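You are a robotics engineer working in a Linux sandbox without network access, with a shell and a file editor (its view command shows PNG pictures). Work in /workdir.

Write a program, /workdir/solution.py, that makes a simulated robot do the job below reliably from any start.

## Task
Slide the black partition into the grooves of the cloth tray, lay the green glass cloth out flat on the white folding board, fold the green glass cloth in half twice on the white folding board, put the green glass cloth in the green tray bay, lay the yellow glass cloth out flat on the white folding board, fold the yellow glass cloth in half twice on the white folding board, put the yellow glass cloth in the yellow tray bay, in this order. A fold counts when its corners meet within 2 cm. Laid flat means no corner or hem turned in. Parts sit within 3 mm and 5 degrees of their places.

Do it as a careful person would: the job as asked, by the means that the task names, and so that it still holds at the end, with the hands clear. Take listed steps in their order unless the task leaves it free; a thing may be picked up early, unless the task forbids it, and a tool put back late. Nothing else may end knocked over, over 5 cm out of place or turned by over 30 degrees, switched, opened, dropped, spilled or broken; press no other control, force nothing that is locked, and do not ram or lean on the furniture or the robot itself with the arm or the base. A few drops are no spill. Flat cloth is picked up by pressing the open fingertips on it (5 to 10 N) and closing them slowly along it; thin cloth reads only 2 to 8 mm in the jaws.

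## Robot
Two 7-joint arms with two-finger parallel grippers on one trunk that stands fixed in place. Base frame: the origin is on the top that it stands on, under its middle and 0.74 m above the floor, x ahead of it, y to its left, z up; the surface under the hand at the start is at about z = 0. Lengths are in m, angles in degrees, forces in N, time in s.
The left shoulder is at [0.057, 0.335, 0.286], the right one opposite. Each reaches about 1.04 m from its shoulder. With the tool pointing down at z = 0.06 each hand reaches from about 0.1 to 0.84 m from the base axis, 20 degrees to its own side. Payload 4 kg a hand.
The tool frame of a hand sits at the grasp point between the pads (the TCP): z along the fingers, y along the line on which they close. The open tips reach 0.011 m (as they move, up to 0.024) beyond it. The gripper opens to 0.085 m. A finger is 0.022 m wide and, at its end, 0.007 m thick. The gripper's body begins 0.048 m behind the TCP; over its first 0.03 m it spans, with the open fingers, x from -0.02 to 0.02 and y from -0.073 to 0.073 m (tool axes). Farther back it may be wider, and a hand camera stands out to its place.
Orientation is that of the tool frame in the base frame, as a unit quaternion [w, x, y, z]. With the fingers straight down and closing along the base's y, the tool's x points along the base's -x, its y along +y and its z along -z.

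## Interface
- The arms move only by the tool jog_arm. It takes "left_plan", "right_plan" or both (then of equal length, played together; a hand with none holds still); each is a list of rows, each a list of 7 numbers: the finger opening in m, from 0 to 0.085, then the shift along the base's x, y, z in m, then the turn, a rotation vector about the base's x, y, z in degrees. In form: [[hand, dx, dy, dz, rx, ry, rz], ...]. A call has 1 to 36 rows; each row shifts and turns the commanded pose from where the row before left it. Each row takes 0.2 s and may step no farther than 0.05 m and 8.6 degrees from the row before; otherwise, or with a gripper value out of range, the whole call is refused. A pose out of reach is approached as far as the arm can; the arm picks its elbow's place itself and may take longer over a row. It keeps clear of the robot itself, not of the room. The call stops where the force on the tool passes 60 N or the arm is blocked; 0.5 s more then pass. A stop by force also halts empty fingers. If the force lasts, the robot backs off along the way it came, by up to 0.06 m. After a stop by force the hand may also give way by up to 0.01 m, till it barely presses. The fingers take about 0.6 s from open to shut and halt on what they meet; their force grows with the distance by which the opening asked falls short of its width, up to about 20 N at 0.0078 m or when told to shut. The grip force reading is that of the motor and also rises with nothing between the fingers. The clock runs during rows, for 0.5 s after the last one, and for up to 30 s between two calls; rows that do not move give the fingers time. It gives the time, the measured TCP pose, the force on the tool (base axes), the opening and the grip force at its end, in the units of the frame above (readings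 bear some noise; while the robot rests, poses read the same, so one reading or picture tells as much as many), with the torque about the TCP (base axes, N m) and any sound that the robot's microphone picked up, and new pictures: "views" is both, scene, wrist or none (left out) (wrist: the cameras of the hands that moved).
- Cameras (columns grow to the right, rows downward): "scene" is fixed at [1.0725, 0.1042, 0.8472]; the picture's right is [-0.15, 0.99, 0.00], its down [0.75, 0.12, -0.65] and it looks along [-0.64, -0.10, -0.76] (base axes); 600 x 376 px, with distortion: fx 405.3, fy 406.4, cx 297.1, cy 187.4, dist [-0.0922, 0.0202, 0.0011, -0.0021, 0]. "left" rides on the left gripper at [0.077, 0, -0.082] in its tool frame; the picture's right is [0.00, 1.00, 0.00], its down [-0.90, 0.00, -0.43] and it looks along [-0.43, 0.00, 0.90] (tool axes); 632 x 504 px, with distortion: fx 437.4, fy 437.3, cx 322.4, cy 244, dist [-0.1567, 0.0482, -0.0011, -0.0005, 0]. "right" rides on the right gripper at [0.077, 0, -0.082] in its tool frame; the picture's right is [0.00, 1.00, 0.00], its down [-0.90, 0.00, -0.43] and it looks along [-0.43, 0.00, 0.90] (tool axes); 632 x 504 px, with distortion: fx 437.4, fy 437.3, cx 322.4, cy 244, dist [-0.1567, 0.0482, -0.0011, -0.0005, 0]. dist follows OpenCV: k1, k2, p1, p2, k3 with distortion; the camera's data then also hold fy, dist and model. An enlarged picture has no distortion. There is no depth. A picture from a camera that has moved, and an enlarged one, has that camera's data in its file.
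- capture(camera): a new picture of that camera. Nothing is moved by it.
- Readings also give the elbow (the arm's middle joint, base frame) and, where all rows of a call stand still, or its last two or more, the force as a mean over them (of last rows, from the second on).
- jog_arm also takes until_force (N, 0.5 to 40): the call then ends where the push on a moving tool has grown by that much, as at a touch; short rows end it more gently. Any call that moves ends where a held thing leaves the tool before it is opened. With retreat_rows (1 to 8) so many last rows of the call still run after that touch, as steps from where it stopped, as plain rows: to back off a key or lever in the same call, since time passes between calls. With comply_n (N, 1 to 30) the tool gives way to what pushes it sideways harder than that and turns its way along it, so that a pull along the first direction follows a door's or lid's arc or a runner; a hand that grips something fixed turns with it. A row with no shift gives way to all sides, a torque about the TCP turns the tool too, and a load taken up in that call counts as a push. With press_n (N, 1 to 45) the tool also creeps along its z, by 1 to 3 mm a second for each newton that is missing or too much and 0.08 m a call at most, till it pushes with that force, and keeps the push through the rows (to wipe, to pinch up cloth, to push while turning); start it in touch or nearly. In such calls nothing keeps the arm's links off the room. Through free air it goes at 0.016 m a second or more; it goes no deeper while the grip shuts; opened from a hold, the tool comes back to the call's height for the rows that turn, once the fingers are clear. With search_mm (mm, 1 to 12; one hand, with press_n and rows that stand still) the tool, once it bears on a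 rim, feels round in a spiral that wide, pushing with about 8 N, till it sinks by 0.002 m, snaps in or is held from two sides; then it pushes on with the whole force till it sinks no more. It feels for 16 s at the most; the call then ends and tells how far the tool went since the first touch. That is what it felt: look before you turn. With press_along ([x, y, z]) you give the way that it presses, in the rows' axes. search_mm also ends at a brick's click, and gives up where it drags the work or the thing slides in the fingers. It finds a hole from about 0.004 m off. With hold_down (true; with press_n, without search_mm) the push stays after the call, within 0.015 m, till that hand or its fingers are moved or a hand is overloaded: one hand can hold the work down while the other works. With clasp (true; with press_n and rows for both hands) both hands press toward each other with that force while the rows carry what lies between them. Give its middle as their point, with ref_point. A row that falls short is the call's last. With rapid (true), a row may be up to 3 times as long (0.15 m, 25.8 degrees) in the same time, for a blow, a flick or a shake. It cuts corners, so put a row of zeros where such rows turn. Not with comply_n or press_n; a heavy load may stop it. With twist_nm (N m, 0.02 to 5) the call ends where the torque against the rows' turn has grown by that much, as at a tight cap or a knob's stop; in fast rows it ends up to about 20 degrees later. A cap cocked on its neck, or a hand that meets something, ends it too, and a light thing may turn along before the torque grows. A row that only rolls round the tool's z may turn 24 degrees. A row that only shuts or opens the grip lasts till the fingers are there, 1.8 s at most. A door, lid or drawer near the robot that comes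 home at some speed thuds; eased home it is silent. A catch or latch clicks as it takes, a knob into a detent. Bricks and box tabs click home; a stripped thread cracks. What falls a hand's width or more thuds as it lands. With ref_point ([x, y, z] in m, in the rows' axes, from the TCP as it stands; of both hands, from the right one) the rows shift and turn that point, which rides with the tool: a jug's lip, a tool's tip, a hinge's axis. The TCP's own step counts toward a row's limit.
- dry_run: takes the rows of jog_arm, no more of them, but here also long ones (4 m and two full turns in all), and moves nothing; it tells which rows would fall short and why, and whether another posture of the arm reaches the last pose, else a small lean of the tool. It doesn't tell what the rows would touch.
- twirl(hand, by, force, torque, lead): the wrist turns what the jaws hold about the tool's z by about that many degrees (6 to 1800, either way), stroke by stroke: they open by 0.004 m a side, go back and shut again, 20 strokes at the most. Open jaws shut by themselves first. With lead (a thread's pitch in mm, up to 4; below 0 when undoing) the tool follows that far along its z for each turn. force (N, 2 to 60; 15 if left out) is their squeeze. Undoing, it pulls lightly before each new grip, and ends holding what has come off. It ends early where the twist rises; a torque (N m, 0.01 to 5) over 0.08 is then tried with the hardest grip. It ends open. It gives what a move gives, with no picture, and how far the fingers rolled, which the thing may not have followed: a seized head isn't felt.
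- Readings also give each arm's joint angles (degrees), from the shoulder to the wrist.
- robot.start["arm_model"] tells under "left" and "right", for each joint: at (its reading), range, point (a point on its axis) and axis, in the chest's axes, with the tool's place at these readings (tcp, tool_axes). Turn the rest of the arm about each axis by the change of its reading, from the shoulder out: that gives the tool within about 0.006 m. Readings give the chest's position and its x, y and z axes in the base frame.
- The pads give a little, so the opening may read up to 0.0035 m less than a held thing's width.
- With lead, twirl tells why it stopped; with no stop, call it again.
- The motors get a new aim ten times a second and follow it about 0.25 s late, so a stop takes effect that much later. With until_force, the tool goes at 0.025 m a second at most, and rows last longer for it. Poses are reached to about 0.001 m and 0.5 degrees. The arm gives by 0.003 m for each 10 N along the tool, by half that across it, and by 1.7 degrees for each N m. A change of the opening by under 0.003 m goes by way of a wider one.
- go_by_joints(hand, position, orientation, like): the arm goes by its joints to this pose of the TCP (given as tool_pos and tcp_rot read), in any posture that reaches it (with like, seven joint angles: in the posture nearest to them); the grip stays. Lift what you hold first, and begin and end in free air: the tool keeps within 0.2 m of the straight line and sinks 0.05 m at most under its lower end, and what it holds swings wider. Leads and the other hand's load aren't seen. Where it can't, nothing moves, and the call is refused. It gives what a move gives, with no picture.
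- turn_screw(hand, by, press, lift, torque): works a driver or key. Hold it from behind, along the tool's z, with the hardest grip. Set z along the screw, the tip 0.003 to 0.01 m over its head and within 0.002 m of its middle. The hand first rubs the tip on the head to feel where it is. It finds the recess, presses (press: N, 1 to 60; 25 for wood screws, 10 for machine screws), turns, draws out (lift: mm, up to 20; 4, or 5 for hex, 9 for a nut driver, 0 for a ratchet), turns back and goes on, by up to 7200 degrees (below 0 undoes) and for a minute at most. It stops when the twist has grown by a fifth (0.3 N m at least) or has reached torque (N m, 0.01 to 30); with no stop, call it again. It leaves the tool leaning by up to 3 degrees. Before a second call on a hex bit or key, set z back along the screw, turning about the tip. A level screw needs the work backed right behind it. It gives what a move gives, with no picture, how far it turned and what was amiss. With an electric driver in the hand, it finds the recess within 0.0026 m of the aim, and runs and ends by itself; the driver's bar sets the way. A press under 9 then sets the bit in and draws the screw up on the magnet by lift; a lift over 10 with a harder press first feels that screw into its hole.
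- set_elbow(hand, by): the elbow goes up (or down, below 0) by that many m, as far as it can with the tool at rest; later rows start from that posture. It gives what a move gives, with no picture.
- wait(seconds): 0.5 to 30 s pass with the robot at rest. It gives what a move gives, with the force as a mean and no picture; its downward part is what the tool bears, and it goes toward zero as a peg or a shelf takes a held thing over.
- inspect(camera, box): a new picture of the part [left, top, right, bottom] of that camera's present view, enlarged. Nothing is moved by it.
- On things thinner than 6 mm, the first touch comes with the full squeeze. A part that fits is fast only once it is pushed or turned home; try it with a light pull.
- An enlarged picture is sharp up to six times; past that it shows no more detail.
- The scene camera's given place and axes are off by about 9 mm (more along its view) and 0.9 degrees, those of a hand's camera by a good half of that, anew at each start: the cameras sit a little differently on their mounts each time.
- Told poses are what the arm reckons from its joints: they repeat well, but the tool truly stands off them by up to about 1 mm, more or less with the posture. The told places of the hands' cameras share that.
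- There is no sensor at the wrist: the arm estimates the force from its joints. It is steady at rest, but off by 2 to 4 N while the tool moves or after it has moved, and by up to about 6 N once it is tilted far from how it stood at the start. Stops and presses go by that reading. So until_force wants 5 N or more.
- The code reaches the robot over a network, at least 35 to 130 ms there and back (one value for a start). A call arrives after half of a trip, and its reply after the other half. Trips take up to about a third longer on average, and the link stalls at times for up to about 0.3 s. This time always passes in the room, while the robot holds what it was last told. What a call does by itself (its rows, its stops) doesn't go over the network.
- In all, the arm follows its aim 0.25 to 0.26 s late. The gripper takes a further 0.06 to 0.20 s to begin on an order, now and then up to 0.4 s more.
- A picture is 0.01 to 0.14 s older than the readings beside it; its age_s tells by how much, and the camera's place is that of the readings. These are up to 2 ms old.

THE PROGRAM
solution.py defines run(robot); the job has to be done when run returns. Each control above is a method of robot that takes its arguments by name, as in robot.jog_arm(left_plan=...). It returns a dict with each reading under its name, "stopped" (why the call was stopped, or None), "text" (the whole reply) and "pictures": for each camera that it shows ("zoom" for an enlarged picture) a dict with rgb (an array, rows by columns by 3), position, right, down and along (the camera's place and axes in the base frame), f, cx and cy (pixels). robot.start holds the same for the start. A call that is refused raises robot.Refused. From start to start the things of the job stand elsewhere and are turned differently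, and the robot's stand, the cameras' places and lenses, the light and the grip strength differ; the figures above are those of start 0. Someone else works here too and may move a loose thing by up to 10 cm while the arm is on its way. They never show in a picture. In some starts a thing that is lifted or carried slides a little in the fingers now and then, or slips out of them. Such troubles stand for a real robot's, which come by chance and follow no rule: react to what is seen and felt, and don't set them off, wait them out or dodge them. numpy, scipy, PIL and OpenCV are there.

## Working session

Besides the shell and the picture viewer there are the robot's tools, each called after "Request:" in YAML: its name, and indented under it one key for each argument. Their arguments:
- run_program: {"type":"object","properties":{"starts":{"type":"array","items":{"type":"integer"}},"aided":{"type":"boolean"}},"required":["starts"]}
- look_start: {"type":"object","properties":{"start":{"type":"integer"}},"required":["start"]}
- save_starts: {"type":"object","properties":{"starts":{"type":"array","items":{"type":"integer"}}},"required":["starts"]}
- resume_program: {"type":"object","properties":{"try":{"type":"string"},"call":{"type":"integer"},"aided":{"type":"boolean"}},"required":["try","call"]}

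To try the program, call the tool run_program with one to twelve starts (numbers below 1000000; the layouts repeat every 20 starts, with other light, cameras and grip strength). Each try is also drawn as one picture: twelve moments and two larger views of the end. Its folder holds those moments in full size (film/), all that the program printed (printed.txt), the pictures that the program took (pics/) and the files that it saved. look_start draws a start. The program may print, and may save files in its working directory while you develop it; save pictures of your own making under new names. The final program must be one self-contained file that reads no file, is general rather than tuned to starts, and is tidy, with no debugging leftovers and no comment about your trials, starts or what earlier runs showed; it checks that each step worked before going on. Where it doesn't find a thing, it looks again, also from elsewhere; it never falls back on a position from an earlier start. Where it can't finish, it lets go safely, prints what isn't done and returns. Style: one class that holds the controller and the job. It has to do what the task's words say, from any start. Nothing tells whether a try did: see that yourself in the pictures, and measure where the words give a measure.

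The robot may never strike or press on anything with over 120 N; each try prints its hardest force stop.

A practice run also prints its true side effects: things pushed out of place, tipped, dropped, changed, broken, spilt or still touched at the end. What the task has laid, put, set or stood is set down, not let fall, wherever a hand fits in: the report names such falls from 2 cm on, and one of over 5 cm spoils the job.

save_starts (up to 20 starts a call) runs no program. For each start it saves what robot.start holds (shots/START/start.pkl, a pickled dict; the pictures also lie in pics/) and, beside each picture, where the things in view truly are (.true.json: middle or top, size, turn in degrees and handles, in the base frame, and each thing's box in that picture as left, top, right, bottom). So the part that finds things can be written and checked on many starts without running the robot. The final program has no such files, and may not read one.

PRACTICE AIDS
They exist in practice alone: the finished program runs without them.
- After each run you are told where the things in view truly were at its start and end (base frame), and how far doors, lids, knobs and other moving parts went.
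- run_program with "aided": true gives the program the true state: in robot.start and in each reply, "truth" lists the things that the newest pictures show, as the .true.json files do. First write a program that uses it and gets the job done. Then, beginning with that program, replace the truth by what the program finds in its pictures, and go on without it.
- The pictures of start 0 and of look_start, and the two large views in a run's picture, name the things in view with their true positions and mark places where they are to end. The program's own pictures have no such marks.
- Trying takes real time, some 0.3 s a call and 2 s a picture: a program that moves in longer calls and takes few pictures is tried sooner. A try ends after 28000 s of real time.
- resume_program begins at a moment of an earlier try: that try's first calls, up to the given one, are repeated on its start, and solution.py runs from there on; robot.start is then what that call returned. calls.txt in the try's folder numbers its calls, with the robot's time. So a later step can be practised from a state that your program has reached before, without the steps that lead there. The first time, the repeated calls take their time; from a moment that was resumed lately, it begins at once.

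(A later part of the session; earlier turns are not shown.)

Request:
run_program:
  starts: [0,1,2,3,4,5,6,7,8,9,10,11]
  aided: true

```text
start 0: the program crashed; ended at 1891 s after 905 calls; force stops 0; side effects: none; picture: runs/033_start0/film.png
truly, at the start (base frame, m): partition middle [0.32, 0.13, 0.03], turned 90.0 degrees; green glass cloth middle [0.607, -0.248, 0.016], its own corners [[0.598, -0.269, 0.001], [0.715, -0.244, 0.001], [0.599, -0.246, 0.003], [0.593, -0.234, 0.003]], 36% lying open; white folding board top [0.535, 0.105, 0.005], turned 90.0 degrees; green tray bay top [0.614, 0.415, 0.004], turned 90.0 degrees; yellow glass cloth middle [0.311, -0.198, 0.014], its own corners [[0.235, -0.152, 0.003], [0.354, -0.139, 0.001], [0.225, -0.219, 0.001], [0.23, -0.135, 0.001]], 29% lying open; yellow tray bay top [0.426, 0.415, 0.004], turned 90.0 degrees; cloth tray middle [0.52, 0.415, 0.018], turned 90.0 degrees
truly, at the end (base frame, m): partition middle [0.52, 0.414, 0.034], turned 90.0 degrees; green glass cloth middle [0.512, 0.112, 0.017], its own corners [[0.607, 0.04, 0.029], [0.538, 0.265, 0.01], [0.571, 0.09, 0.006], [0.428, 0.007, 0.006]], 42% lying open; white folding board top [0.535, 0.105, 0.005], turned 90.0 degrees; green tray bay top [0.614, 0.414, 0.004], turned 90.0 degrees; yellow glass cloth middle [0.311, -0.198, 0.014], its own corners [[0.235, -0.152, 0.003], [0.354, -0.139, 0.001], [0.225, -0.219, 0.001], [0.23, -0.135, 0.001]], 29% lying open; yellow tray bay top [0.426, 0.414, 0.004], turned 90.0 degrees; cloth tray middle [0.52, 0.414, 0.018], turned 90.0 degrees; box of nitrile gloves middle [0.07, 0.52, 0.033], turned 85.0 degrees
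1
[t=746] state 0.99/1.0 [265 279 272 266] [ 3  3 12  3] 20
[t=761] state 0.99/1.0 [268 278 270 266] [ 3  3 12  2] 17
[t=775] state 0.99/1.0 [268 280 273 267] [ 2  3 13  3] 19
[t=791] state 0.99/1.0 [267 278 271 267] [ 4  2 13  3] 17
[t=816] tail left 0.272 [0.102 0.135] 0.97
[t=851] tail right 0.312 [0.024 0.018] 0.39
[t=897] state 0.66/0.66
[t=909] MISS 0.044 [('right', 0.0)]
[t=920] state 0.66/0.66
[t=947] tail left 0.227 [0.039 0.039] 0.73
[t=980] tail right 0.279 [0.027 0.081] 0.16
[t=1015] tail left 0.212 [0.042 0.018] 0.06
[t=1045] tail right 0.223 [0.021 0.021] 0.25
[t=1055] state 0.41/0.44
[t=1068] MISS 0.044 [('right', 0.0)]
[t=1077] state 0.41/0.44
[t=1096] tail right 0.128 [0.027 0.036] 0.62
[t=1109] low agreement 0.29
[t=1109] MISS 0.044 [('left', 0.0441)]
[t=1113] state 0.18/0.2
[t=1133] tail right 0.109 [0.027 0.051] 0.41
[t=1165] tail left 0.138 [0.03  0.069] 0.64
[t=1176] low agreement 0.63
[t=1195] tail right 0.251 [0.012 0.018] 0.32
[t=1226] tail left 0.312 [0.126 0.03 ] 0.33
[t=1270] state 0.44/0.45
[t=1296] tail right 0.232 [0.03  0.018] 0.28
[t=1332] tail left 0.254 [0.021 0.033] 0.58
[t=1366] tail right 0.277 [0.075 0.033] 0.34
[t=1400] tail left 0.312 [0.051 0.039] 0.78
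[t=1448] state 0.61/0.63
[t=1476] tail left 0.314 [0.042 0.033] 0.58
[t=1524] state 0.63/0.64
[t=1543] tail right 0.263 [0.135 0.033] 0.63
[t=1576] tail left 0.3 [0.069 0.036] 0.18
[t=1609] tail right 0.256 [0.03  0.117] 0.45
[t=1644] tail left 0.26 [0.03  0.051] 0.24
[t=1656] state 0.40/0.42
[t=1660] low agreement 0.0
[t=1660] MISS 0.044 [('right', 0.0444)]
[t=1664] state 0.40/0.42
[t=1668] low agreement 0.0
[t=1668] MISS 0.044 [('right', 0.0444)]
[t=1673] state 0.40/0.42
[t=1693] tail right 0.235 [0.024 0.054] 0.33
[t=1727] tail left 0.241 [0.033 0.039] 0.73
[t=1757] tail right 0.259 [0.036 0.06 ] 0.63
[t=1792] tail left 0.268 [0.018 0.033] 0.37
[t=1804] state 0.46/0.48
[t=1830] tail right 0.249 [0.048 0.036] 0.26
[t=1868] tail left 0.252 [0.018 0.018] 0.4
Traceback (most recent call last):
  File "solution.py", line 1139, in run
    seen = s.lay_flat(colour, s.board[:2] if n else None)
  File "solution.py", line 969, in lay_flat
    raise RuntimeError("the %s cloth could not be laid flat" % colour)
RuntimeError: the green cloth could not be laid flat

start 1: the program ran to its end; ended at 504 s after 283 calls; force stops 0; side effects: none; picture: runs/033_start1/film.png
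truly, at the start (base frame, m): partition middle [0.32, 0.13, 0.03], turned 90.0 degrees; green glass cloth middle [0.609, -0.178, 0.016], its own corners [[0.603, -0.2, 0.001], [0.715, -0.158, 0.001], [0.601, -0.176, 0.003], [0.593, -0.166, 0.003]], 36% lying open; white folding board top [0.535, 0.105, 0.005], turned 90.0 degrees; green tray bay top [0.614, 0.415, 0.004], turned 90.0 degrees; yellow glass cloth middle [0.338, -0.277, 0.014], its own corners [[0.258, -0.239, 0.003], [0.375, -0.214, 0.001], [0.255, -0.307, 0.001], [0.252, -0.222, 0.001]], 30% lying open; yellow tray bay top [0.426, 0.415, 0.004], turned 90.0 degrees; cloth tray middle [0.52, 0.415, 0.018], turned 90.0 degrees
truly, at the end (base frame, m): partition middle [0.521, 0.415, 0.034], turned 90.0 degrees; green glass cloth middle [0.61, 0.414, 0.009], its own corners [[0.688, 0.345, 0.022], [0.679, 0.347, 0.017], [0.659, 0.345, 0.02], [0.659, 0.359, 0.014]], 28% lying open; white folding board top [0.535, 0.105, 0.005], turned 90.0 degrees; green tray bay top [0.614, 0.415, 0.004], turned 90.0 degrees; yellow glass cloth middle [0.338, -0.277, 0.013], its own corners [[0.258, -0.239, 0.003], [0.375, -0.215, 0.001], [0.255, -0.307, 0.001], [0.252, -0.222, 0.001]], 30% lying open; yellow tray bay top [0.426, 0.415, 0.004], turned 90.0 degrees; cloth tray middle [0.52, 0.415, 0.018], turned 90.0 degrees
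[t=0] variant 1 0.028 {1, -1} 0.2 False -0.22 0.012
[t=76] slid True
[t=84] state 0.33/0.36
[t=94] MISS 0.036000000000000004 [('right', 0.0008)]
[t=106] state 0.23/0.26
[t=130] tail right 0.245 [0.021 0.138] 0.49
[t=163] tail left 0.311 [0.132 0.129] 1.0
[t=200] MISS 0.044 [('right', 0.0)]
[t=216] state 0.79/0.8
[t=239] tail right 0.291 [0.147 0.021] 0.04
[t=274] tail left 0.311 [0.114 0.087] 0.94
[t=308] MISS 0.044 [('right', 0.0)]
[t=324] state 0.68/0.69
[t=360] state 0.98/1.0 [279 248 270 270] [1 6 7 4] 23
[t=375] state 0.98/1.0 [279 270 255 267] [1 6 3 3] 17
[t=390] state 0.99/1.0 [277 274 276 271] [1 5 3 4] 1
[t=414] state 1.00/1.0 [277 277 275 273] [1 2 1 1] 4
[t=430] lopsided [0.002 0.002] [0.0024, 0.0027]
[t=446] fold1 [[4, -7, 3], [2, -5, 1]]
[t=463] lopsided [0.006] [0.0065]
[t=481] fold2 max 43 [[9, -3, -3], [-9, -10, -3], [-18, 18, -2], [18, -4, 7]]
[t=504] bay max 33 [[-12, 10, -4], [8, -2, -1], [-12, -4, 2], [17, -4, 4]]

start 2: the program crashed; ended at 400 s after 214 calls; force stops 0; side effects: cloth green on the floor; picture: runs/033_start2/film.png
truly, at the start (base frame, m): partition middle [0.32, 0.13, 0.03], turned 90.0 degrees; green glass cloth middle [0.601, -0.212, 0.016], its own corners [[0.599, -0.234, 0.001], [0.703, -0.174, 0.001], [0.593, -0.212, 0.003], [0.584, -0.203, 0.003]], 36% lying open; white folding board top [0.535, 0.105, 0.005], turned 90.0 degrees; green tray bay top [0.614, 0.415, 0.004], turned 90.0 degrees; yellow glass cloth middle [0.342, -0.263, 0.014], its own corners [[0.253, -0.258, 0.003], [0.353, -0.19, 0.001], [0.276, -0.322, 0.001], [0.241, -0.245, 0.001]], 30% lying open; yellow tray bay top [0.426, 0.415, 0.004], turned 90.0 degrees; cloth tray middle [0.52, 0.415, 0.018], turned 90.0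 degrees
truly, at the end (base frame, m): partition middle [0.52, 0.415, 0.034], turned 90.0 degrees; white folding board top [0.535, 0.105, 0.005], turned 90.0 degrees; green tray bay top [0.614, 0.415, 0.004], turned 90.0 degrees; yellow glass cloth middle [0.342, -0.263, 0.014], its own corners [[0.253, -0.258, 0.003], [0.353, -0.19, 0.001], [0.276, -0.322, 0.001], [0.241, -0.245, 0.001]], 30% lying open; yellow tray bay top [0.426, 0.415, 0.004], turned 90.0 degrees; cloth tray middle [0.52, 0.415, 0.018], turned 90.0 degrees; box of nitrile gloves middle [0.07, 0.52, 0.033], turned 85.0 degrees
[t=0] variant 2 0.036 {1, -1} 0.14 True -0.15 0.012
[t=72] slid True
[t=81] state 0.34/0.36
[t=90] MISS 0.044 [('right', 0.0)]
[t=100] state 0.34/0.36
[t=127] tail right 0.238 [0.036 0.072] 0.74
[t=160] tail left 0.323 [0.027 0.027] 0.07
[t=194] tail right 0.311 [0.156 0.12 ] 1.0
[t=258] state 0.99/0.99 [272 270 276 272] [ 4  0  5 12] 13
[t=272] state 0.99/1.0 [277 272 272 273] [ 2  0  5 12] 11
[t=297] state 1.00/1.0 [276 272 280 270] [ 0  1  1 15] 4
[t=314] state 0.99/1.0 [276 275 278 265] [ 0  1  0 13] 6
[t=331] state 1.00/1.0 [276 274 279 272] [ 1  1  0 15] 1
[t=346] state 0.99/1.0 [277 275 279 270] [ 0  0  1 15] 1
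Traceback (most recent call last):
  File "solution.py", line 1139, in run
    seen = s.lay_flat(colour, s.board[:2] if n else None)
  File "solution.py", line 942, in lay_flat
    seen = self.find_cloth(colour, near)
  File "solution.py", line 665, in find_cloth
    near = self.search(lambda pic: self.outline(pic, colour), colour + " cloth").mean(0)
           ~~~~~~~~~~~^^^^^^^^^^^^^^^^^^^^^^^^^^^^^^^^^^^^^^^^^^^^^^^^^^^^^^^^^^
  File "solution.py", line 266, in search
    raise RuntimeError("the %s was not found" % name)
RuntimeError: the green cloth was not found

start 3: the program crashed; ended at 692 s after 357 calls; force stops 0; side effects: none; picture: runs/033_start3/film.png
truly, at the start (base frame, m): partition middle [0.32, 0.13, 0.03], turned 90.0 degrees; green glass cloth middle [0.593, -0.241, 0.016], its own corners [[0.581, -0.26, 0.001], [0.7, -0.25, 0.001], [0.585, -0.237, 0.003], [0.58, -0.225, 0.003]], 36% lying open; white folding board top [0.535, 0.105, 0.005], turned 90.0 degrees; green tray bay top [0.614, 0.415, 0.004], turned 90.0 degrees; yellow glass cloth middle [0.347, -0.16, 0.014], its own corners [[0.267, -0.122, 0.003], [0.385, -0.097, 0.001], [0.263, -0.19, 0.001], [0.261, -0.105, 0.001]], 30% lying open; yellow tray bay top [0.426, 0.415, 0.004], turned 90.0 degrees; cloth tray middle [0.52, 0.415, 0.018], turned 90.0 degrees
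truly, at the end (base frame, m): partition middle [0.521, 0.422, 0.05], turned 91.0 degrees; green glass cloth middle [0.593, -0.241, 0.016], its own corners [[0.581, -0.26, 0.001], [0.7, -0.25, 0.001], [0.585, -0.237, 0.003], [0.58, -0.225, 0.003]], 36% lying open; white folding board top [0.535, 0.105, 0.005], turned 90.0 degrees; green tray bay top [0.614, 0.415, 0.004], turned 90.0 degrees; yellow glass cloth middle [0.542, 0.106, 0.006], its own corners [[0.406, -0.041, 0.009], [0.679, -0.032, 0.006], [0.676, 0.246, 0.006], [0.401, 0.233, 0.007]], 100% lying open; yellow tray bay top [0.426, 0.415, 0.004], turned 90.0 degrees; cloth tray middle [0.52, 0.415, 0.018], turned 90.0 degrees
[t=0] variant 3 0.028 {1, -1} 0.14 True -0.22 0.034
[t=73] slid False
[t=80] state 0.29/0.3
[t=107] tail right 0.294 [0.075 0.027] 0.56
[t=172] state 0.94/0.97 [274 263 225 260] [1 1 2 2] 4
[t=213] state 0.98/1.0 [277 257 265 269] [0 4 3 3] 22
[t=227] state 0.99/1.0 [276 265 276 271] [1 4 1 5] 18
[t=242] state 0.99/1.0 [277 266 275 271] [1 4 1 5] 18
[t=256] state 0.99/1.0 [276 265 274 273] [1 4 1 4] 17
[t=272] state 0.99/1.0 [277 266 275 272] [1 4 0 5] 18
[t=286] state 0.99/1.0 [276 266 275 273] [2 4 1 4] 17
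[t=303] MISS 0.044 [('left', 0.0025), ('right', 0.0008)]
[t=314] state 0.74/0.78
[t=350] state 0.92/0.97 [247 248 270 244] [1 4 2 1] 24
[t=365] state 0.97/1.0 [272 266 265 258] [0 3 1 1] 26
[t=379] state 0.99/1.0 [271 270 277 264] [1 4 1 3] 26
[t=394] state 0.99/1.0 [275 270 276 266] [1 4 0 3] 22
[t=408] state 0.99/1.0 [273 270 276 268] [2 4 1 3] 23
[t=423] state 0.99/1.0 [274 271 276 268] [1 4 0 3] 23
[t=438] MISS 0.044 [('left', 0.0025), ('right', 0.0)]
[t=448] state 0.96/0.99 [272 261 255 253] [1 3 2 0] 19
[t=462] state 0.98/1.0 [272 271 278 263] [1 4 1 6] 27
[t=477] state 0.98/1.0 [275 270 276 267] [1 3 1 6] 24
[t=492] state 0.98/1.0 [274 271 275 266] [1 4 1 6] 25
[t=507] state 0.98/1.0 [274 270 276 266] [1 4 2 6] 24
[t=521] state 0.98/1.0 [274 270 275 267] [2 3 1 5] 23
[t=556] state 0.99/1.0 [274 268 275 266] [1 1 1 5] 19
[t=569] state 0.99/1.0 [276 268 276 268] [1 1 1 4] 16
[t=583] state 0.99/1.0 [275 270 277 267] [1 2 2 5] 16
[t=598] state 0.99/1.0 [276 269 275 269] [1 2 1 5] 18
[t=614] state 0.99/1.0 [275 269 277 268] [1 2 1 4] 15
[t=628] state 0.99/1.0 [276 268 277 270] [1 2 1 5] 18
[t=645] MISS 0.044 [('left', 0.0027), ('right', 0.0)]
[t=654] state 0.97/1.0 [277 263 256 255] [1 2 1 0] 11
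[t=669] state 0.98/1.0 [275 265 258 260] [1 1 1 1] 10
[t=682] state 0.99/1.0 [275 269 277 266] [1 2 1 5] 16
Traceback (most recent call last):
  File "solution.py", line 1139, in run
    seen = s.lay_flat(colour, s.board[:2] if n else None)
  File "solution.py", line 969, in lay_flat
    raise RuntimeError("the %s cloth could not be laid flat" % colour)
RuntimeError: the yellow cloth could not be laid flat

start 4: the program ran to its end; ended at 612 s after 322 calls; force stops 0; side effects: none; picture: runs/033_start4/film.png
truly, at the start (base frame, m): partition middle [0.32, 0.13, 0.03], turned 90.0 degrees; green glass cloth middle [0.584, -0.223, 0.016], its own corners [[0.578, -0.245, 0.001], [0.691, -0.205, 0.001], [0.576, -0.222, 0.003], [0.568, -0.211, 0.003]], 35% lying open; white folding board top [0.535, 0.105, 0.005], turned 90.0 degrees; green tray bay top [0.614, 0.415, 0.004], turned 90.0 degrees; yellow glass cloth middle [0.319, -0.218, 0.014], its own corners [[0.232, -0.206, 0.003], [0.336, -0.148, 0.001], [0.249, -0.271, 0.001], [0.221, -0.192, 0.001]], 30% lying open; yellow tray bay top [0.426, 0.415, 0.004], turned 90.0 degrees; cloth tray middle [0.52, 0.415, 0.018], turned 90.0 degrees
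truly, at the end (base frame, m): partition middle [0.32, 0.131, 0.03], turned 90.0 degrees; green glass cloth middle [0.612, 0.44, 0.01], its own corners [[0.705, 0.4, 0.005], [0.685, 0.381, 0.005], [0.669, 0.373, 0.007], [0.67, 0.375, 0.005]], 28% lying open; white folding board top [0.535, 0.105, 0.005], turned 90.0 degrees; green tray bay top [0.614, 0.415, 0.004], turned 90.0 degrees; yellow glass cloth middle [0.319, -0.218, 0.014], its own corners [[0.232, -0.206, 0.003], [0.336, -0.148, 0.001], [0.249, -0.271, 0.001], [0.221, -0.192, 0.001]], 30% lying open; yellow tray bay top [0.426, 0.415, 0.004], turned 90.0 degrees; cloth tray middle [0.52, 0.415, 0.018], turned 90.0 degrees
[t=0] variant 4 0.036 {1, -1} 0.2 False -0.22 0.034
[t=79] slid False
[t=86] state 0.34/0.35
[t=110] tail right 0.304 [0.111 0.159] 0.99
[t=174] state 0.92/0.95 [276 232 262 183] [1 2 2 0] 29
[t=189] MISS 0.044 [('left', 0.0019), ('right', 0.0)]
[t=200] state 0.91/0.94 [255 223 190 248] [ 1  2  0 19] 35
[t=215] MISS 0.044 [('left', 0.0019), ('right', 0.0009)]
[t=225] state 0.93/0.96 [258 262 229 244] [ 0  6  1 19] 2
[t=240] MISS 0.044 [('right', 0.0009)]
[t=244] state 0.93/0.95 [253 262 241 211] [1 6 1 0] 6
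[t=266] tail right 0.282 [0.027 0.021] 0.54
[t=301] tail left 0.26 [0.045 0.054] 0.33
[t=334] tail right 0.289 [0.09  0.042] 0.73
[t=402] state 0.93/0.95 [264 222 270 260] [2 0 1 2] 30
[t=425] tail right 0.336 [0.039 0.189] 0.77
[t=492] state 0.97/0.99 [269 265 273 261] [4 0 4 1] 13
[t=507] state 0.98/0.99 [275 271 269 266] [3 1 3 1] 10
[t=529] state 0.99/1.0 [275 274 281 272] [0 0 0 2] 5
[t=543] lopsided [0.002 0.003] [0.0025, 0.0025]
[t=558] fold1 [[4, -5, 1], [-2, -6, 13]]
[t=570] lopsided [0.005] [0.004]
[t=588] fold2 max 29 [[17, 0, 0], [5, -2, 0], [-9, 7, 0], [-12, -4, 1]]
[t=612] bay max 45 [[23, 18, 0], [3, -1, 0], [-12, -7, 0], [-13, -9, 2]]

start 5: the program crashed; ended at 2441 s after 1214 calls; force stops 0; side effects: none; picture: runs/033_start5/film.png
truly, at the start (base frame, m): partition middle [0.22, 0.18, 0.03], turned 90.0 degrees; green glass cloth middle [0.482, -0.175, 0.016], its own corners [[0.478, -0.198, 0.001], [0.587, -0.149, 0.001], [0.474, -0.175, 0.003], [0.466, -0.165, 0.003]], 36% lying open; white folding board top [0.435, 0.155, 0.005], turned 90.0 degrees; green tray bay top [0.514, 0.465, 0.004], turned 90.0 degrees; yellow glass cloth middle [0.215, -0.154, 0.014], its own corners [[0.126, -0.147, 0.003], [0.226, -0.081, 0.001], [0.148, -0.211, 0.001], [0.114, -0.134, 0.001]], 30% lying open; yellow tray bay top [0.326, 0.465, 0.004], turned 90.0 degrees; cloth tray middle [0.42, 0.465, 0.018], turned 90.0 degrees
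truly, at the end (base frame, m): partition middle [0.417, 0.48, 0.034], turned 93.0 degrees; green glass cloth middle [0.437, 0.206, 0.02], its own corners [[0.583, 0.108, 0.006], [0.454, 0.156, 0.018], [0.366, 0.359, 0.001], [0.435, 0.175, 0.007]], 34% lying open; white folding board top [0.435, 0.155, 0.005], turned 90.0 degrees; green tray bay top [0.51, 0.486, 0.004], turned 93.0 degrees; yellow glass cloth middle [0.215, -0.154, 0.014], its own corners [[0.126, -0.147, 0.003], [0.226, -0.081, 0.001], [0.148, -0.211, 0.001], [0.114, -0.134, 0.001]], 30% lying open; yellow tray bay top [0.323, 0.475, 0.004], turned 93.0 degrees; cloth tray middle [0.417, 0.481, 0.018], turned 93.0 degrees
ail left 0.288 [0.045 0.042] 0.33
[t=1295] MISS 0.044 [('right', 0.0)]
[t=1308] state 0.48/0.51
[t=1332] tail right 0.249 [0.036 0.033] 0.69
[t=1366] tail left 0.28 [0.015 0.033] 0.49
[t=1383] MISS 0.044 [('right', 0.0)]
[t=1389] state 0.43/0.44
[t=1404] MISS 0.036000000000000004 [('right', 0.0)]
[t=1408] state 0.43/0.44
[t=1423] MISS 0.036000000000000004 [('right', 0.0)]
[t=1428] state 0.42/0.43
[t=1443] MISS 0.036000000000000004 [('right', 0.0)]
[t=1448] state 0.42/0.43
[t=1458] MISS 0.036000000000000004 [('right', 0.0)]
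[t=1463] state 0.41/0.42
[t=1486] tail left 0.243 [0.024 0.033] 0.63
[t=1518] tail right 0.325 [0.051 0.066] 0.82
[t=1565] state 0.53/0.56
[t=1591] tail left 0.285 [0.033 0.021] 0.48
[t=1634] state 0.51/0.52
[t=1650] MISS 0.044 [('right', 0.0003)]
[t=1657] state 0.50/0.51
[t=1673] MISS 0.044 [('right', 0.0)]
[t=1681] state 0.50/0.51
[t=1708] tail left 0.205 [0.018 0.03 ] 0.44
[t=1737] tail right 0.23 [0.015 0.018] 0.4
[t=1767] tail left 0.218 [0.078 0.036] 0.7
[t=1801] tail right 0.216 [0.015 0.015] 0.14
[t=1811] state 0.42/0.46
[t=1831] tail right 0.176 [0.018 0.033] 0.54
[t=1841] low agreement 0.57
[t=1864] tail left 0.282 [0.018 0.015] 0.0
[t=1892] tail right 0.309 [0.027 0.021] 0.03
[t=1927] tail left 0.345 [0.012 0.024] 0.37
[t=1969] state 0.57/0.61
[t=1985] MISS 0.044 [('left', 0.0026), ('right', 0.0)]
[t=1998] state 0.58/0.61
[t=2026] tail left 0.281 [0.072 0.042] 0.82
[t=2059] tail right 0.255 [0.06  0.033] 0.01
[t=2093] tail left 0.261 [0.057 0.036] 0.64
[t=2121] tail right 0.257 [0.057 0.078] 0.25
[t=2132] state 0.52/0.54
[t=2152] tail right 0.191 [0.039 0.018] 0.42
[t=2187] tail left 0.198 [0.018 0.018] 0.34
[t=2215] tail right 0.192 [0.03  0.015] 0.49
[t=2246] tail left 0.257 [0.054 0.048] 0.57
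[t=2259] state 0.41/0.44
[t=2283] tail right 0.22 [0.171 0.015] 0.48
[t=2322] tail left 0.253 [0.084 0.015] 0.43
[t=2352] state 0.28/0.31
[t=2377] tail right 0.193 [0.108 0.069] 0.91
[t=2412] tail left 0.278 [0.069 0.015] 0.01
Traceback (most recent call last):
  File "solution.py", line 1139, in run
    seen = s.lay_flat(colour, s.board[:2] if n else None)
  File "solution.py", line 969, in lay_flat
    raise RuntimeError("the %s cloth could not be laid flat" % colour)
RuntimeError: the green cloth could not be laid flat

start 6: the program ran to its end; ended at 360 s after 208 calls; force stops 0; side effects: none; picture: runs/033_start6/film.png
truly, at the start (base frame, m): partition middle [0.27, 0.18, 0.03], turned 90.0 degrees; green glass cloth middle [0.576, -0.194, 0.016], its own corners [[0.567, -0.215, 0.001], [0.684, -0.194, 0.001], [0.569, -0.192, 0.003], [0.563, -0.18, 0.003]], 36% lying open; white folding board top [0.485, 0.155, 0.005], turned 90.0 degrees; green tray bay top [0.564, 0.465, 0.004], turned 90.0 degrees; yellow glass cloth middle [0.321, -0.201, 0.014], its own corners [[0.239, -0.168, 0.003], [0.354, -0.135, 0.001], [0.24, -0.236, 0.001], [0.231, -0.152, 0.001]], 30% lying open; yellow tray bay top [0.376, 0.465, 0.004], turned 90.0 degrees; cloth tray middle [0.47, 0.465, 0.018], turned 90.0 degrees
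truly, at the end (base frame, m): partition middle [0.471, 0.465, 0.034], turned 90.0 degrees; green glass cloth middle [0.577, 0.472, 0.011], its own corners [[0.652, 0.463, 0.04], [0.646, 0.411, 0.01], [0.649, 0.411, 0.008], [0.645, 0.417, 0.006]], 27% lying open; white folding board top [0.485, 0.155, 0.005], turned 90.0 degrees; green tray bay top [0.565, 0.465, 0.004], turned 90.0 degrees; yellow glass cloth middle [0.321, -0.199, 0.013], its own corners [[0.239, -0.168, 0.003], [0.354, -0.135, 0.001], [0.24, -0.236, 0.001], [0.231, -0.152, 0.001]], 29% lying open; yellow tray bay top [0.377, 0.465, 0.004], turned 90.0 degrees; cloth tray middle [0.471, 0.465, 0.018], turned 90.0 degrees
[t=0] variant 6 0.036 set() 0.14 True -0.22 0.012
[t=73] slid True
[t=81] state 0.34/0.36
[t=91] MISS 0.044 [('right', 0.0003)]
[t=106] state 0.21/0.24
[t=132] tail right 0.114 [0.03  0.033] 0.68
[t=168] tail left 0.198 [0.144 0.105] 0.98
[t=201] tail right 0.318 [0.147 0.108] 0.89
[t=259] state 0.96/0.98 [274 253 275 272] [1 2 5 1] 6
[t=274] state 0.99/1.0 [277 270 270 271] [2 4 0 1] 0
[t=286] lopsided [0.001 0.002] [0.0025, 0.0025]
[t=301] fold1 [[2, -13, 10], [1, -3, 3]]
[t=317] lopsided [0.003 0.008] [0.0031, 0.0019]
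[t=338] fold2 max 24 [[-1, 15, -4], [-2, -5, -3], [-4, -8, -2], [7, -3, 10]]
[t=360] bay max 61 [[-3, -9, -10], [1, -15, -8], [-2, -15, -6], [4, 38, 24]]

start 7: the program ran to its end; ended at 602 s after 325 calls; force stops 0; side effects: none; picture: runs/033_start7/film.png
truly, at the start (base frame, m): partition middle [0.32, 0.13, 0.03], turned 90.0 degrees; green glass cloth middle [0.607, -0.227, 0.016], its own corners [[0.602, -0.249, 0.001], [0.712, -0.204, 0.001], [0.599, -0.226, 0.003], [0.59, -0.216, 0.003]], 36% lying open; white folding board top [0.535, 0.105, 0.005], turned 90.0 degrees; green tray bay top [0.614, 0.415, 0.004], turned 90.0 degrees; yellow glass cloth middle [0.359, -0.165, 0.014], its own corners [[0.28, -0.125, 0.003], [0.397, -0.105, 0.001], [0.275, -0.193, 0.001], [0.274, -0.108, 0.001]], 30% lying open; yellow tray bay top [0.426, 0.415, 0.004], turned 90.0 degrees; cloth tray middle [0.52, 0.415, 0.018], turned 90.0 degrees
truly, at the end (base frame, m): partition middle [0.52, 0.415, 0.034], turned 90.0 degrees; green glass cloth middle [0.607, -0.227, 0.016], its own corners [[0.602, -0.25, 0.001], [0.712, -0.204, 0.001], [0.599, -0.226, 0.004], [0.59, -0.216, 0.003]], 37% lying open; white folding board top [0.535, 0.105, 0.005], turned 90.0 degrees; green tray bay top [0.614, 0.415, 0.004], turned 90.0 degrees; yellow glass cloth middle [0.421, 0.42, 0.009], its own corners [[0.51, 0.364, 0.007], [0.478, 0.347, 0.009], [0.469, 0.35, 0.008], [0.474, 0.35, 0.007]], 29% lying open; yellow tray bay top [0.426, 0.415, 0.004], turned 90.0 degrees; cloth tray middle [0.52, 0.415, 0.018], turned 90.0 degrees; box of nitrile gloves middle [0.07, 0.52, 0.033], turned 85.0 degrees
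[t=0] variant 7 0.028 set() 0.14 False -0.22 0.012
[t=75] slid True
[t=91] state 0.29/0.3
[t=114] tail right 0.315 [0.024 0.015] 0.46
[t=177] state 0.48/0.51
[t=214] state 0.49/0.54
[t=241] tail left 0.141 [0.024 0.024] 0.28
[t=273] tail right 0.137 [0.105 0.045] 0.86
[t=306] tail left 0.117 [0.024 0.015] 0.5
[t=316] low agreement 0.61
[t=337] tail right 0.211 [0.075 0.036] 0.72
[t=347] state 0.24/0.28
[t=356] MISS 0.036000000000000004 [('right', 0.0)]
[t=362] state 0.24/0.28
[t=379] tail right 0.09 [0.033 0.027] 0.59
[t=409] tail left 0.288 [0.099 0.081] 0.66
[t=448] state 0.47/0.5
[t=485] state 0.93/0.96 [277 274 276 244] [2 5 2 3] 16
[t=501] state 0.96/0.99 [276 273 275 264] [2 5 2 4] 9
[t=516] state 0.98/1.0 [276 275 276 270] [2 4 2 3] 5
[t=529] lopsided [0.003 0.002] [0.0026, 0.0026]
[t=543] fold1 [[-10, 6, 0], [4, -1, 1]]
[t=556] lopsided [0.002] [0.0038]
[t=574] fold2 max 48 [[3, -7, 0], [-5, -5, 0], [-20, 17, 0], [22, -6, 1]]
[t=602] bay max 43 [[27, 11, -1], [-9, -3, -1], [-14, -3, 0], [-5, -6, 1]]

start 8: the program crashed; ended at 2848 s after 1425 calls; force stops 0; side effects: none; picture: runs/033_start8/film.png
truly, at the start (base frame, m): partition middle [0.32, 0.13, 0.03], turned 90.0 degrees; green glass cloth middle [0.581, -0.248, 0.016], its own corners [[0.572, -0.269, 0.001], [0.688, -0.24, 0.001], [0.573, -0.246, 0.003], [0.566, -0.235, 0.003]], 36% lying open; white folding board top [0.535, 0.105, 0.005], turned 90.0 degrees; green tray bay top [0.614, 0.415, 0.004], turned 90.0 degrees; yellow glass cloth middle [0.372, -0.216, 0.014], its own corners [[0.291, -0.181, 0.003], [0.407, -0.152, 0.001], [0.29, -0.248, 0.001], [0.284, -0.164, 0.001]], 30% lying open; yellow tray bay top [0.426, 0.415, 0.004], turned 90.0 degrees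; cloth tray middle [0.52, 0.415, 0.018], turned 90.0 degrees
truly, at the end (base frame, m): partition middle [0.519, 0.415, 0.034], turned 90.0 degrees; green glass cloth middle [0.63, 0.083, 0.013], its own corners [[0.674, -0.063, 0.016], [0.675, 0.093, 0.006], [0.594, 0.261, 0.007], [0.57, 0.093, 0.016]], 37% lying open; white folding board top [0.535, 0.105, 0.005], turned 90.0 degrees; green tray bay top [0.614, 0.415, 0.004], turned 90.0 degrees; yellow glass cloth middle [0.372, -0.216, 0.014], its own corners [[0.291, -0.181, 0.003], [0.407, -0.152, 0.001], [0.29, -0.248, 0.001], [0.284, -0.164, 0.001]], 30% lying open; yellow tray bay top [0.426, 0.415, 0.004], turned 90.0 degrees; cloth tray middle [0.52, 0.415, 0.018], turned 90.0 degrees
6] tail right 0.222 [0.138 0.045] 0.13
[t=1635] tail left 0.29 [0.018 0.024] 0.06
[t=1669] tail right 0.306 [0.033 0.027] 0.56
[t=1711] state 0.48/0.5
[t=1728] tail right 0.264 [0.033 0.036] 0.26
[t=1755] tail left 0.204 [0.081 0.027] 0.01
[t=1789] tail right 0.212 [0.066 0.123] 0.01
[t=1823] tail left 0.269 [0.078 0.057] 0.09
[t=1834] state 0.54/0.56
[t=1859] tail left 0.238 [0.015 0.024] 0.01
[t=1892] tail right 0.228 [0.024 0.018] 0.44
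[t=1920] tail left 0.268 [0.054 0.042] 0.16
[t=1949] tail right 0.228 [0.018 0.024] 0.37
[t=1958] state 0.37/0.39
[t=1978] tail right 0.18 [0.018 0.03 ] 0.19
[t=2011] tail left 0.234 [0.036 0.045] 0.45
[t=2040] tail right 0.23 [0.03 0.03] 0.43
[t=2072] tail left 0.219 [0.057 0.024] 0.28
[t=2084] state 0.40/0.4
[t=2103] tail right 0.243 [0.015 0.021] 0.41
[t=2137] tail left 0.273 [0.069 0.057] 0.01
[t=2169] tail right 0.188 [0.03 0.03] 0.32
[t=2199] tail left 0.244 [0.018 0.021] 0.0
[t=2211] state 0.41/0.43
[t=2225] MISS 0.044 [('right', 0.0)]
[t=2232] state 0.41/0.43
[t=2247] MISS 0.044 [('right', 0.0)]
[t=2261] state 0.41/0.43
[t=2284] tail left 0.202 [0.015 0.039] 0.47
[t=2306] MISS 0.044 [('right', 0.0005)]
[t=2312] state 0.30/0.32
[t=2331] tail right 0.025 [0.042 0.012] 0.03
[t=2364] tail left 0.18 [0.015 0.027] 0.19
[t=2399] tail right 0.288 [0.024 0.015] 0.16
[t=2411] low agreement 0.64
[t=2429] tail left 0.237 [0.021 0.021] 0.12
[t=2441] state 0.29/0.33
[t=2465] tail left 0.125 [0.048 0.027] 0.66
[t=2498] tail right 0.274 [0.042 0.111] 0.31
[t=2531] tail left 0.271 [0.063 0.081] 0.01
[t=2560] tail right 0.223 [0.015 0.015] 0.42
[t=2570] state 0.58/0.59
[t=2592] tail right 0.166 [0.012 0.021] 0.41
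[t=2626] tail left 0.236 [0.033 0.111] 0.63
[t=2655] tail right 0.202 [0.048 0.108] 0.31
[t=2686] tail left 0.144 [0.024 0.033] 0.45
[t=2697] state 0.35/0.38
[t=2723] tail left 0.287 [0.084 0.033] 0.28
[t=2756] tail right 0.337 [0.045 0.15 ] 0.82
[t=2791] state 0.35/0.4
[t=2810] tail right 0.302 [0.018 0.141] 0.51
Traceback (most recent call last):
  File "solution.py", line 1139, in run
    seen = s.lay_flat(colour, s.board[:2] if n else None)
  File "solution.py", line 969, in lay_flat
    raise RuntimeError("the %s cloth could not be laid flat" % colour)
RuntimeError: the green cloth could not be laid flat

start 9: the program crashed; ended at 2404 s after 1180 calls; force stops 0; side effects: none; picture: runs/033_start9/film.png
truly, at the start (base frame, m): partition middle [0.27, 0.13, 0.03], turned 90.0 degrees; green glass cloth middle [0.536, -0.244, 0.016], its own corners [[0.531, -0.266, 0.001], [0.641, -0.22, 0.001], [0.528, -0.243, 0.003], [0.519, -0.233, 0.003]], 36% lying open; white folding board top [0.485, 0.105, 0.005], turned 90.0 degrees; green tray bay top [0.564, 0.415, 0.004], turned 90.0 degrees; yellow glass cloth middle [0.285, -0.174, 0.014], its own corners [[0.203, -0.139, 0.003], [0.32, -0.107, 0.001], [0.203, -0.207, 0.001], [0.196, -0.123, 0.001]], 30% lying open; yellow tray bay top [0.376, 0.415, 0.004], turned 90.0 degrees; cloth tray middle [0.47, 0.415, 0.018], turned 90.0 degrees
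truly, at the end (base frame, m): partition middle [0.469, 0.416, 0.034], turned 90.0 degrees; green glass cloth middle [0.574, 0.088, 0.011], its own corners [[0.577, 0.272, 0.006], [0.532, 0.106, 0.009], [0.627, -0.092, 0.001], [0.48, 0.081, 0.006]], 59% lying open; white folding board top [0.485, 0.105, 0.005], turned 90.0 degrees; green tray bay top [0.564, 0.416, 0.004], turned 90.0 degrees; yellow glass cloth middle [0.285, -0.173, 0.013], its own corners [[0.203, -0.14, 0.003], [0.32, -0.113, 0.003], [0.203, -0.208, 0.001], [0.195, -0.124, 0.001]], 30% lying open; yellow tray bay top [0.376, 0.415, 0.004], turned 90.0 degrees
ment 0.62
[t=1309] tail right 0.168 [0.024 0.021] 0.59
[t=1342] tail left 0.156 [0.039 0.084] 0.01
[t=1371] tail right 0.265 [0.021 0.033] 0.49
[t=1394] MISS 0.044 [('left', 0.0006)]
[t=1398] state 0.42/0.44
[t=1420] tail right 0.169 [0.057 0.045] 0.01
[t=1454] tail left 0.284 [0.018 0.033] 0.12
[t=1489] tail right 0.276 [0.069 0.027] 0.27
[t=1523] tail left 0.256 [0.036 0.03 ] 0.05
[t=1535] state 0.61/0.62
[t=1558] tail left 0.229 [0.039 0.012] 0.45
[t=1569] low agreement 0.61
[t=1592] tail right 0.267 [0.03 0.03] 0.68
[t=1621] tail left 0.256 [0.027 0.036] 0.46
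[t=1654] state 0.18/0.2
[t=1683] tail left 0.306 [0.024 0.027] 0.37
[t=1720] state 0.48/0.53
[t=1742] tail right 0.219 [0.075 0.024] 0.42
[t=1766] MISS 0.044 [('left', 0.0)]
[t=1775] state 0.53/0.56
[t=1777] low agreement 0.0
[t=1777] MISS 0.044 [('right', 0.0445)]
[t=1784] state 0.53/0.56
[t=1786] low agreement 0.0
[t=1786] MISS 0.044 [('right', 0.0445)]
[t=1793] state 0.53/0.56
[t=1804] MISS 0.044 [('right', 0.0)]
[t=1810] state 0.53/0.56
[t=1818] MISS 0.044 [('right', 0.0)]
[t=1824] state 0.53/0.56
[t=1828] low agreement 0.0
[t=1828] MISS 0.044 [('right', 0.0448)]
[t=1839] state 0.53/0.56
[t=1841] low agreement 0.0
[t=1841] MISS 0.044 [('right', 0.0448)]
[t=1849] state 0.53/0.56
[t=1874] tail right 0.266 [0.024 0.033] 0.34
[t=1908] tail left 0.222 [0.033 0.03 ] 0.63
[t=1941] tail right 0.328 [0.033 0.021] 0.21
[t=1975] tail left 0.303 [0.036 0.048] 0.26
[t=1987] state 0.32/0.36
[t=2010] tail right 0.319 [0.021 0.033] 0.4
[t=2056] state 0.56/0.59
[t=2082] tail left 0.282 [0.105 0.036] 0.77
[t=2117] tail right 0.319 [0.045 0.045] 0.7
[t=2154] state 0.56/0.58
[t=2177] tail right 0.302 [0.024 0.033] 0.43
[t=2218] state 0.53/0.55
[t=2232] MISS 0.044 [('right', 0.0)]
[t=2249] state 0.53/0.55
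[t=2273] tail left 0.317 [0.06  0.027] 0.57
[t=2277] low agreement 0.64
[t=2323] state 0.54/0.57
[t=2347] tail right 0.322 [0.018 0.039] 0.54
[t=2392] state 0.57/0.59
[t=2404] MISS 0.044 [('right', 0.0)]
Traceback (most recent call last):
  File "solution.py", line 1139, in run
    seen = s.lay_flat(colour, s.board[:2] if n else None)
  File "solution.py", line 969, in lay_flat
    raise RuntimeError("the %s cloth could not be laid flat" % colour)
RuntimeError: the green cloth could not be laid flat

start 10: the program crashed; ended at 59 s after 46 calls; force stops 0; side effects: none; picture: runs/033_start10/film.png
truly, at the start (base frame, m): partition middle [0.27, 0.13, 0.03], turned 90.0 degrees; green glass cloth middle [0.563, -0.243, 0.016], its own corners [[0.557, -0.265, 0.001], [0.67, -0.225, 0.001], [0.556, -0.242, 0.003], [0.548, -0.231, 0.003]], 35% lying open; white folding board top [0.485, 0.105, 0.005], turned 90.0 degrees; green tray bay top [0.564, 0.415, 0.004], turned 90.0 degrees; yellow glass cloth middle [0.297, -0.211, 0.014], its own corners [[0.212, -0.188, 0.003], [0.322, -0.142, 0.001], [0.221, -0.255, 0.001], [0.202, -0.173, 0.001]], 30% lying open; yellow tray bay top [0.376, 0.415, 0.004], turned 90.0 degrees; cloth tray middle [0.47, 0.415, 0.018], turned 90.0 degrees
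truly, at the end (base frame, m): partition middle [0.302, 0.131, 0.015], turned 90.0 degrees; green glass cloth middle [0.563, -0.243, 0.016], its own corners [[0.557, -0.265, 0.001], [0.67, -0.225, 0.001], [0.556, -0.242, 0.003], [0.548, -0.231, 0.003]], 35% lying open; white folding board top [0.485, 0.105, 0.005], turned 90.0 degrees; green tray bay top [0.564, 0.415, 0.004], turned 90.0 degrees; yellow glass cloth middle [0.297, -0.211, 0.014], its own corners [[0.212, -0.188, 0.003], [0.322, -0.142, 0.001], [0.221, -0.255, 0.001], [0.202, -0.173, 0.001]], 30% lying open; yellow tray bay top [0.376, 0.415, 0.004], turned 90.0 degrees; cloth tray middle [0.47, 0.415, 0.018], turned 90.0 degrees
[t=0] variant 10 0.036 set() 0.14 False -0.22 0.034
Traceback (most recent call last):
  File "solution.py", line 1134, in run
    s.calibrate(); s.stand = s.find_partition(); hold = s.check_hold(s.take_partition(s.stand))
                                                        ~~~~~~~~~~~~^^^^^^^^^^^^^^^^^^^^^^^^^^^
  File "solution.py", line 520, in check_hold
    centre, turn = tool[:3] + self.attitude(tool).apply(hold[0]), self.attitude(tool) * hold[1]
                                                        ~~~~^^^
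TypeError: 'NoneType' object is not subscriptable

start 11: the program crashed; ended at 1614 s after 836 calls; force stops 1, the hardest at 60 N; side effects: cloth yellow is still touched; picture: runs/033_start11/film.png
truly, at the start (base frame, m): partition middle [0.32, 0.18, 0.03], turned 90.0 degrees; green glass cloth middle [0.604, -0.205, 0.016], its own corners [[0.599, -0.227, 0.001], [0.709, -0.18, 0.001], [0.595, -0.204, 0.003], [0.587, -0.194, 0.003]], 36% lying open; white folding board top [0.535, 0.155, 0.005], turned 90.0 degrees; green tray bay top [0.614, 0.465, 0.004], turned 90.0 degrees; yellow glass cloth middle [0.33, -0.2, 0.014], its own corners [[0.258, -0.148, 0.003], [0.378, -0.144, 0.001], [0.242, -0.214, 0.001], [0.255, -0.13, 0.001]], 30% lying open; yellow tray bay top [0.426, 0.465, 0.004], turned 90.0 degrees; cloth tray middle [0.52, 0.465, 0.018], turned 90.0 degrees
truly, at the end (base frame, m): green glass cloth middle [0.603, -0.206, 0.014], its own corners [[0.6, -0.231, 0.001], [0.708, -0.177, 0.001], [0.596, -0.205, 0.003], [0.588, -0.196, 0.004]], 35% lying open; white folding board top [0.535, 0.155, 0.005], turned 90.0 degrees; green tray bay top [0.614, 0.465, 0.004], turned 90.0 degrees; yellow glass cloth middle [0.386, 0.362, 0.085], its own corners [[0.389, 0.36, 0.011], [0.315, 0.284, 0.024], [0.412, 0.333, 0.032], [0.429, 0.402, 0.241]], 23% lying open; yellow tray bay top [0.426, 0.465, 0.004], turned 90.0 degrees; cloth tray middle [0.52, 0.465, 0.018], turned 90.0 degrees; box of nitrile gloves middle [0.07, 0.57, 0.033], turned 85.0 degrees
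.132] 0.56
[t=584] MISS 0.044 [('left', 0.0)]
[t=597] state 0.74/0.77
[t=620] tail left 0.24 [0.06  0.051] 0.83
[t=652] tail right 0.266 [0.045 0.015] 0.42
[t=663] low agreement 0.62
[t=682] tail left 0.283 [0.036 0.033] 0.11
[t=716] tail right 0.234 [0.021 0.036] 0.58
[t=727] state 0.36/0.47
[t=750] tail right 0.21 [0.021 0.054] 0.35
[t=780] tail left 0.19 [0.018 0.048] 0.32
[t=812] tail right 0.252 [0.015 0.03 ] 0.42
[t=823] low agreement 0.62
[t=841] tail left 0.278 [0.021 0.042] 0.04
[t=853] state 0.46/0.49
[t=876] tail left 0.242 [0.087 0.147] 0.88
[t=909] tail right 0.252 [0.06  0.039] 0.07
[t=942] tail left 0.304 [0.087 0.132] 0.63
[t=977] MISS 0.044 [('right', 0.0)]
[t=989] state 0.58/0.61
[t=1012] tail right 0.299 [0.111 0.027] 0.64
[t=1023] MISS 0.052 [('left', 0.0)]
[t=1034] state 0.46/0.5
[t=1052] tail right 0.114 [0.066 0.051] 0.79
[t=1062] low agreement 0.47
[t=1062] MISS 0.044 [('left', 0.0443)]
[t=1067] state 0.16/0.21
[t=1090] tail right 0.121 [0.024 0.042] 0.19
[t=1101] low agreement 0.62
[t=1119] tail left 0.22 [0.018 0.024] 0.44
[t=1147] tail right 0.282 [0.057 0.03 ] 0.1
[t=1180] tail left 0.28 [0.027 0.03 ] 0.66
[t=1192] state 0.51/0.57
[t=1218] tail left 0.249 [0.021 0.018] 0.45
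[t=1252] tail right 0.232 [0.018 0.057] 0.5
[t=1286] tail left 0.263 [0.051 0.018] 0.04
[t=1315] tail right 0.252 [0.024 0.045] 0.4
[t=1324] state 0.41/0.47
[t=1343] tail right 0.189 [0.039 0.045] 0.28
[t=1360] MISS 0.044 [('left', 0.0)]
[t=1364] state 0.29/0.32
[t=1387] tail right 0.246 [0.027 0.018] 0.53
[t=1417] tail left 0.271 [0.024 0.09 ] 0.25
[t=1449] tail right 0.279 [0.03  0.033] 0.69
[t=1483] tail left 0.261 [0.195 0.054] 0.46
[t=1495] state 0.39/0.43
[t=1517] tail left 0.255 [0.03 0.09] 0.04
[t=1528] low agreement 0.61
[t=1546] tail right 0.275 [0.084 0.024] 0.04
[t=1580] tail left 0.29 [0.021 0.027] 0.23
[t=1590] low agreement 0.0
[t=1590] MISS 0.044 [('right', 0.0443)]
Traceback (most recent call last):
  File "solution.py", line 1139, in run
    seen = s.lay_flat(colour, s.board[:2] if n else None)
  File "solution.py", line 942, in lay_flat
    seen = self.find_cloth(colour, near)
  File "solution.py", line 674, in find_cloth
    raise RuntimeError("the %s cloth was not found" % colour)
RuntimeError: the yellow cloth was not found
```

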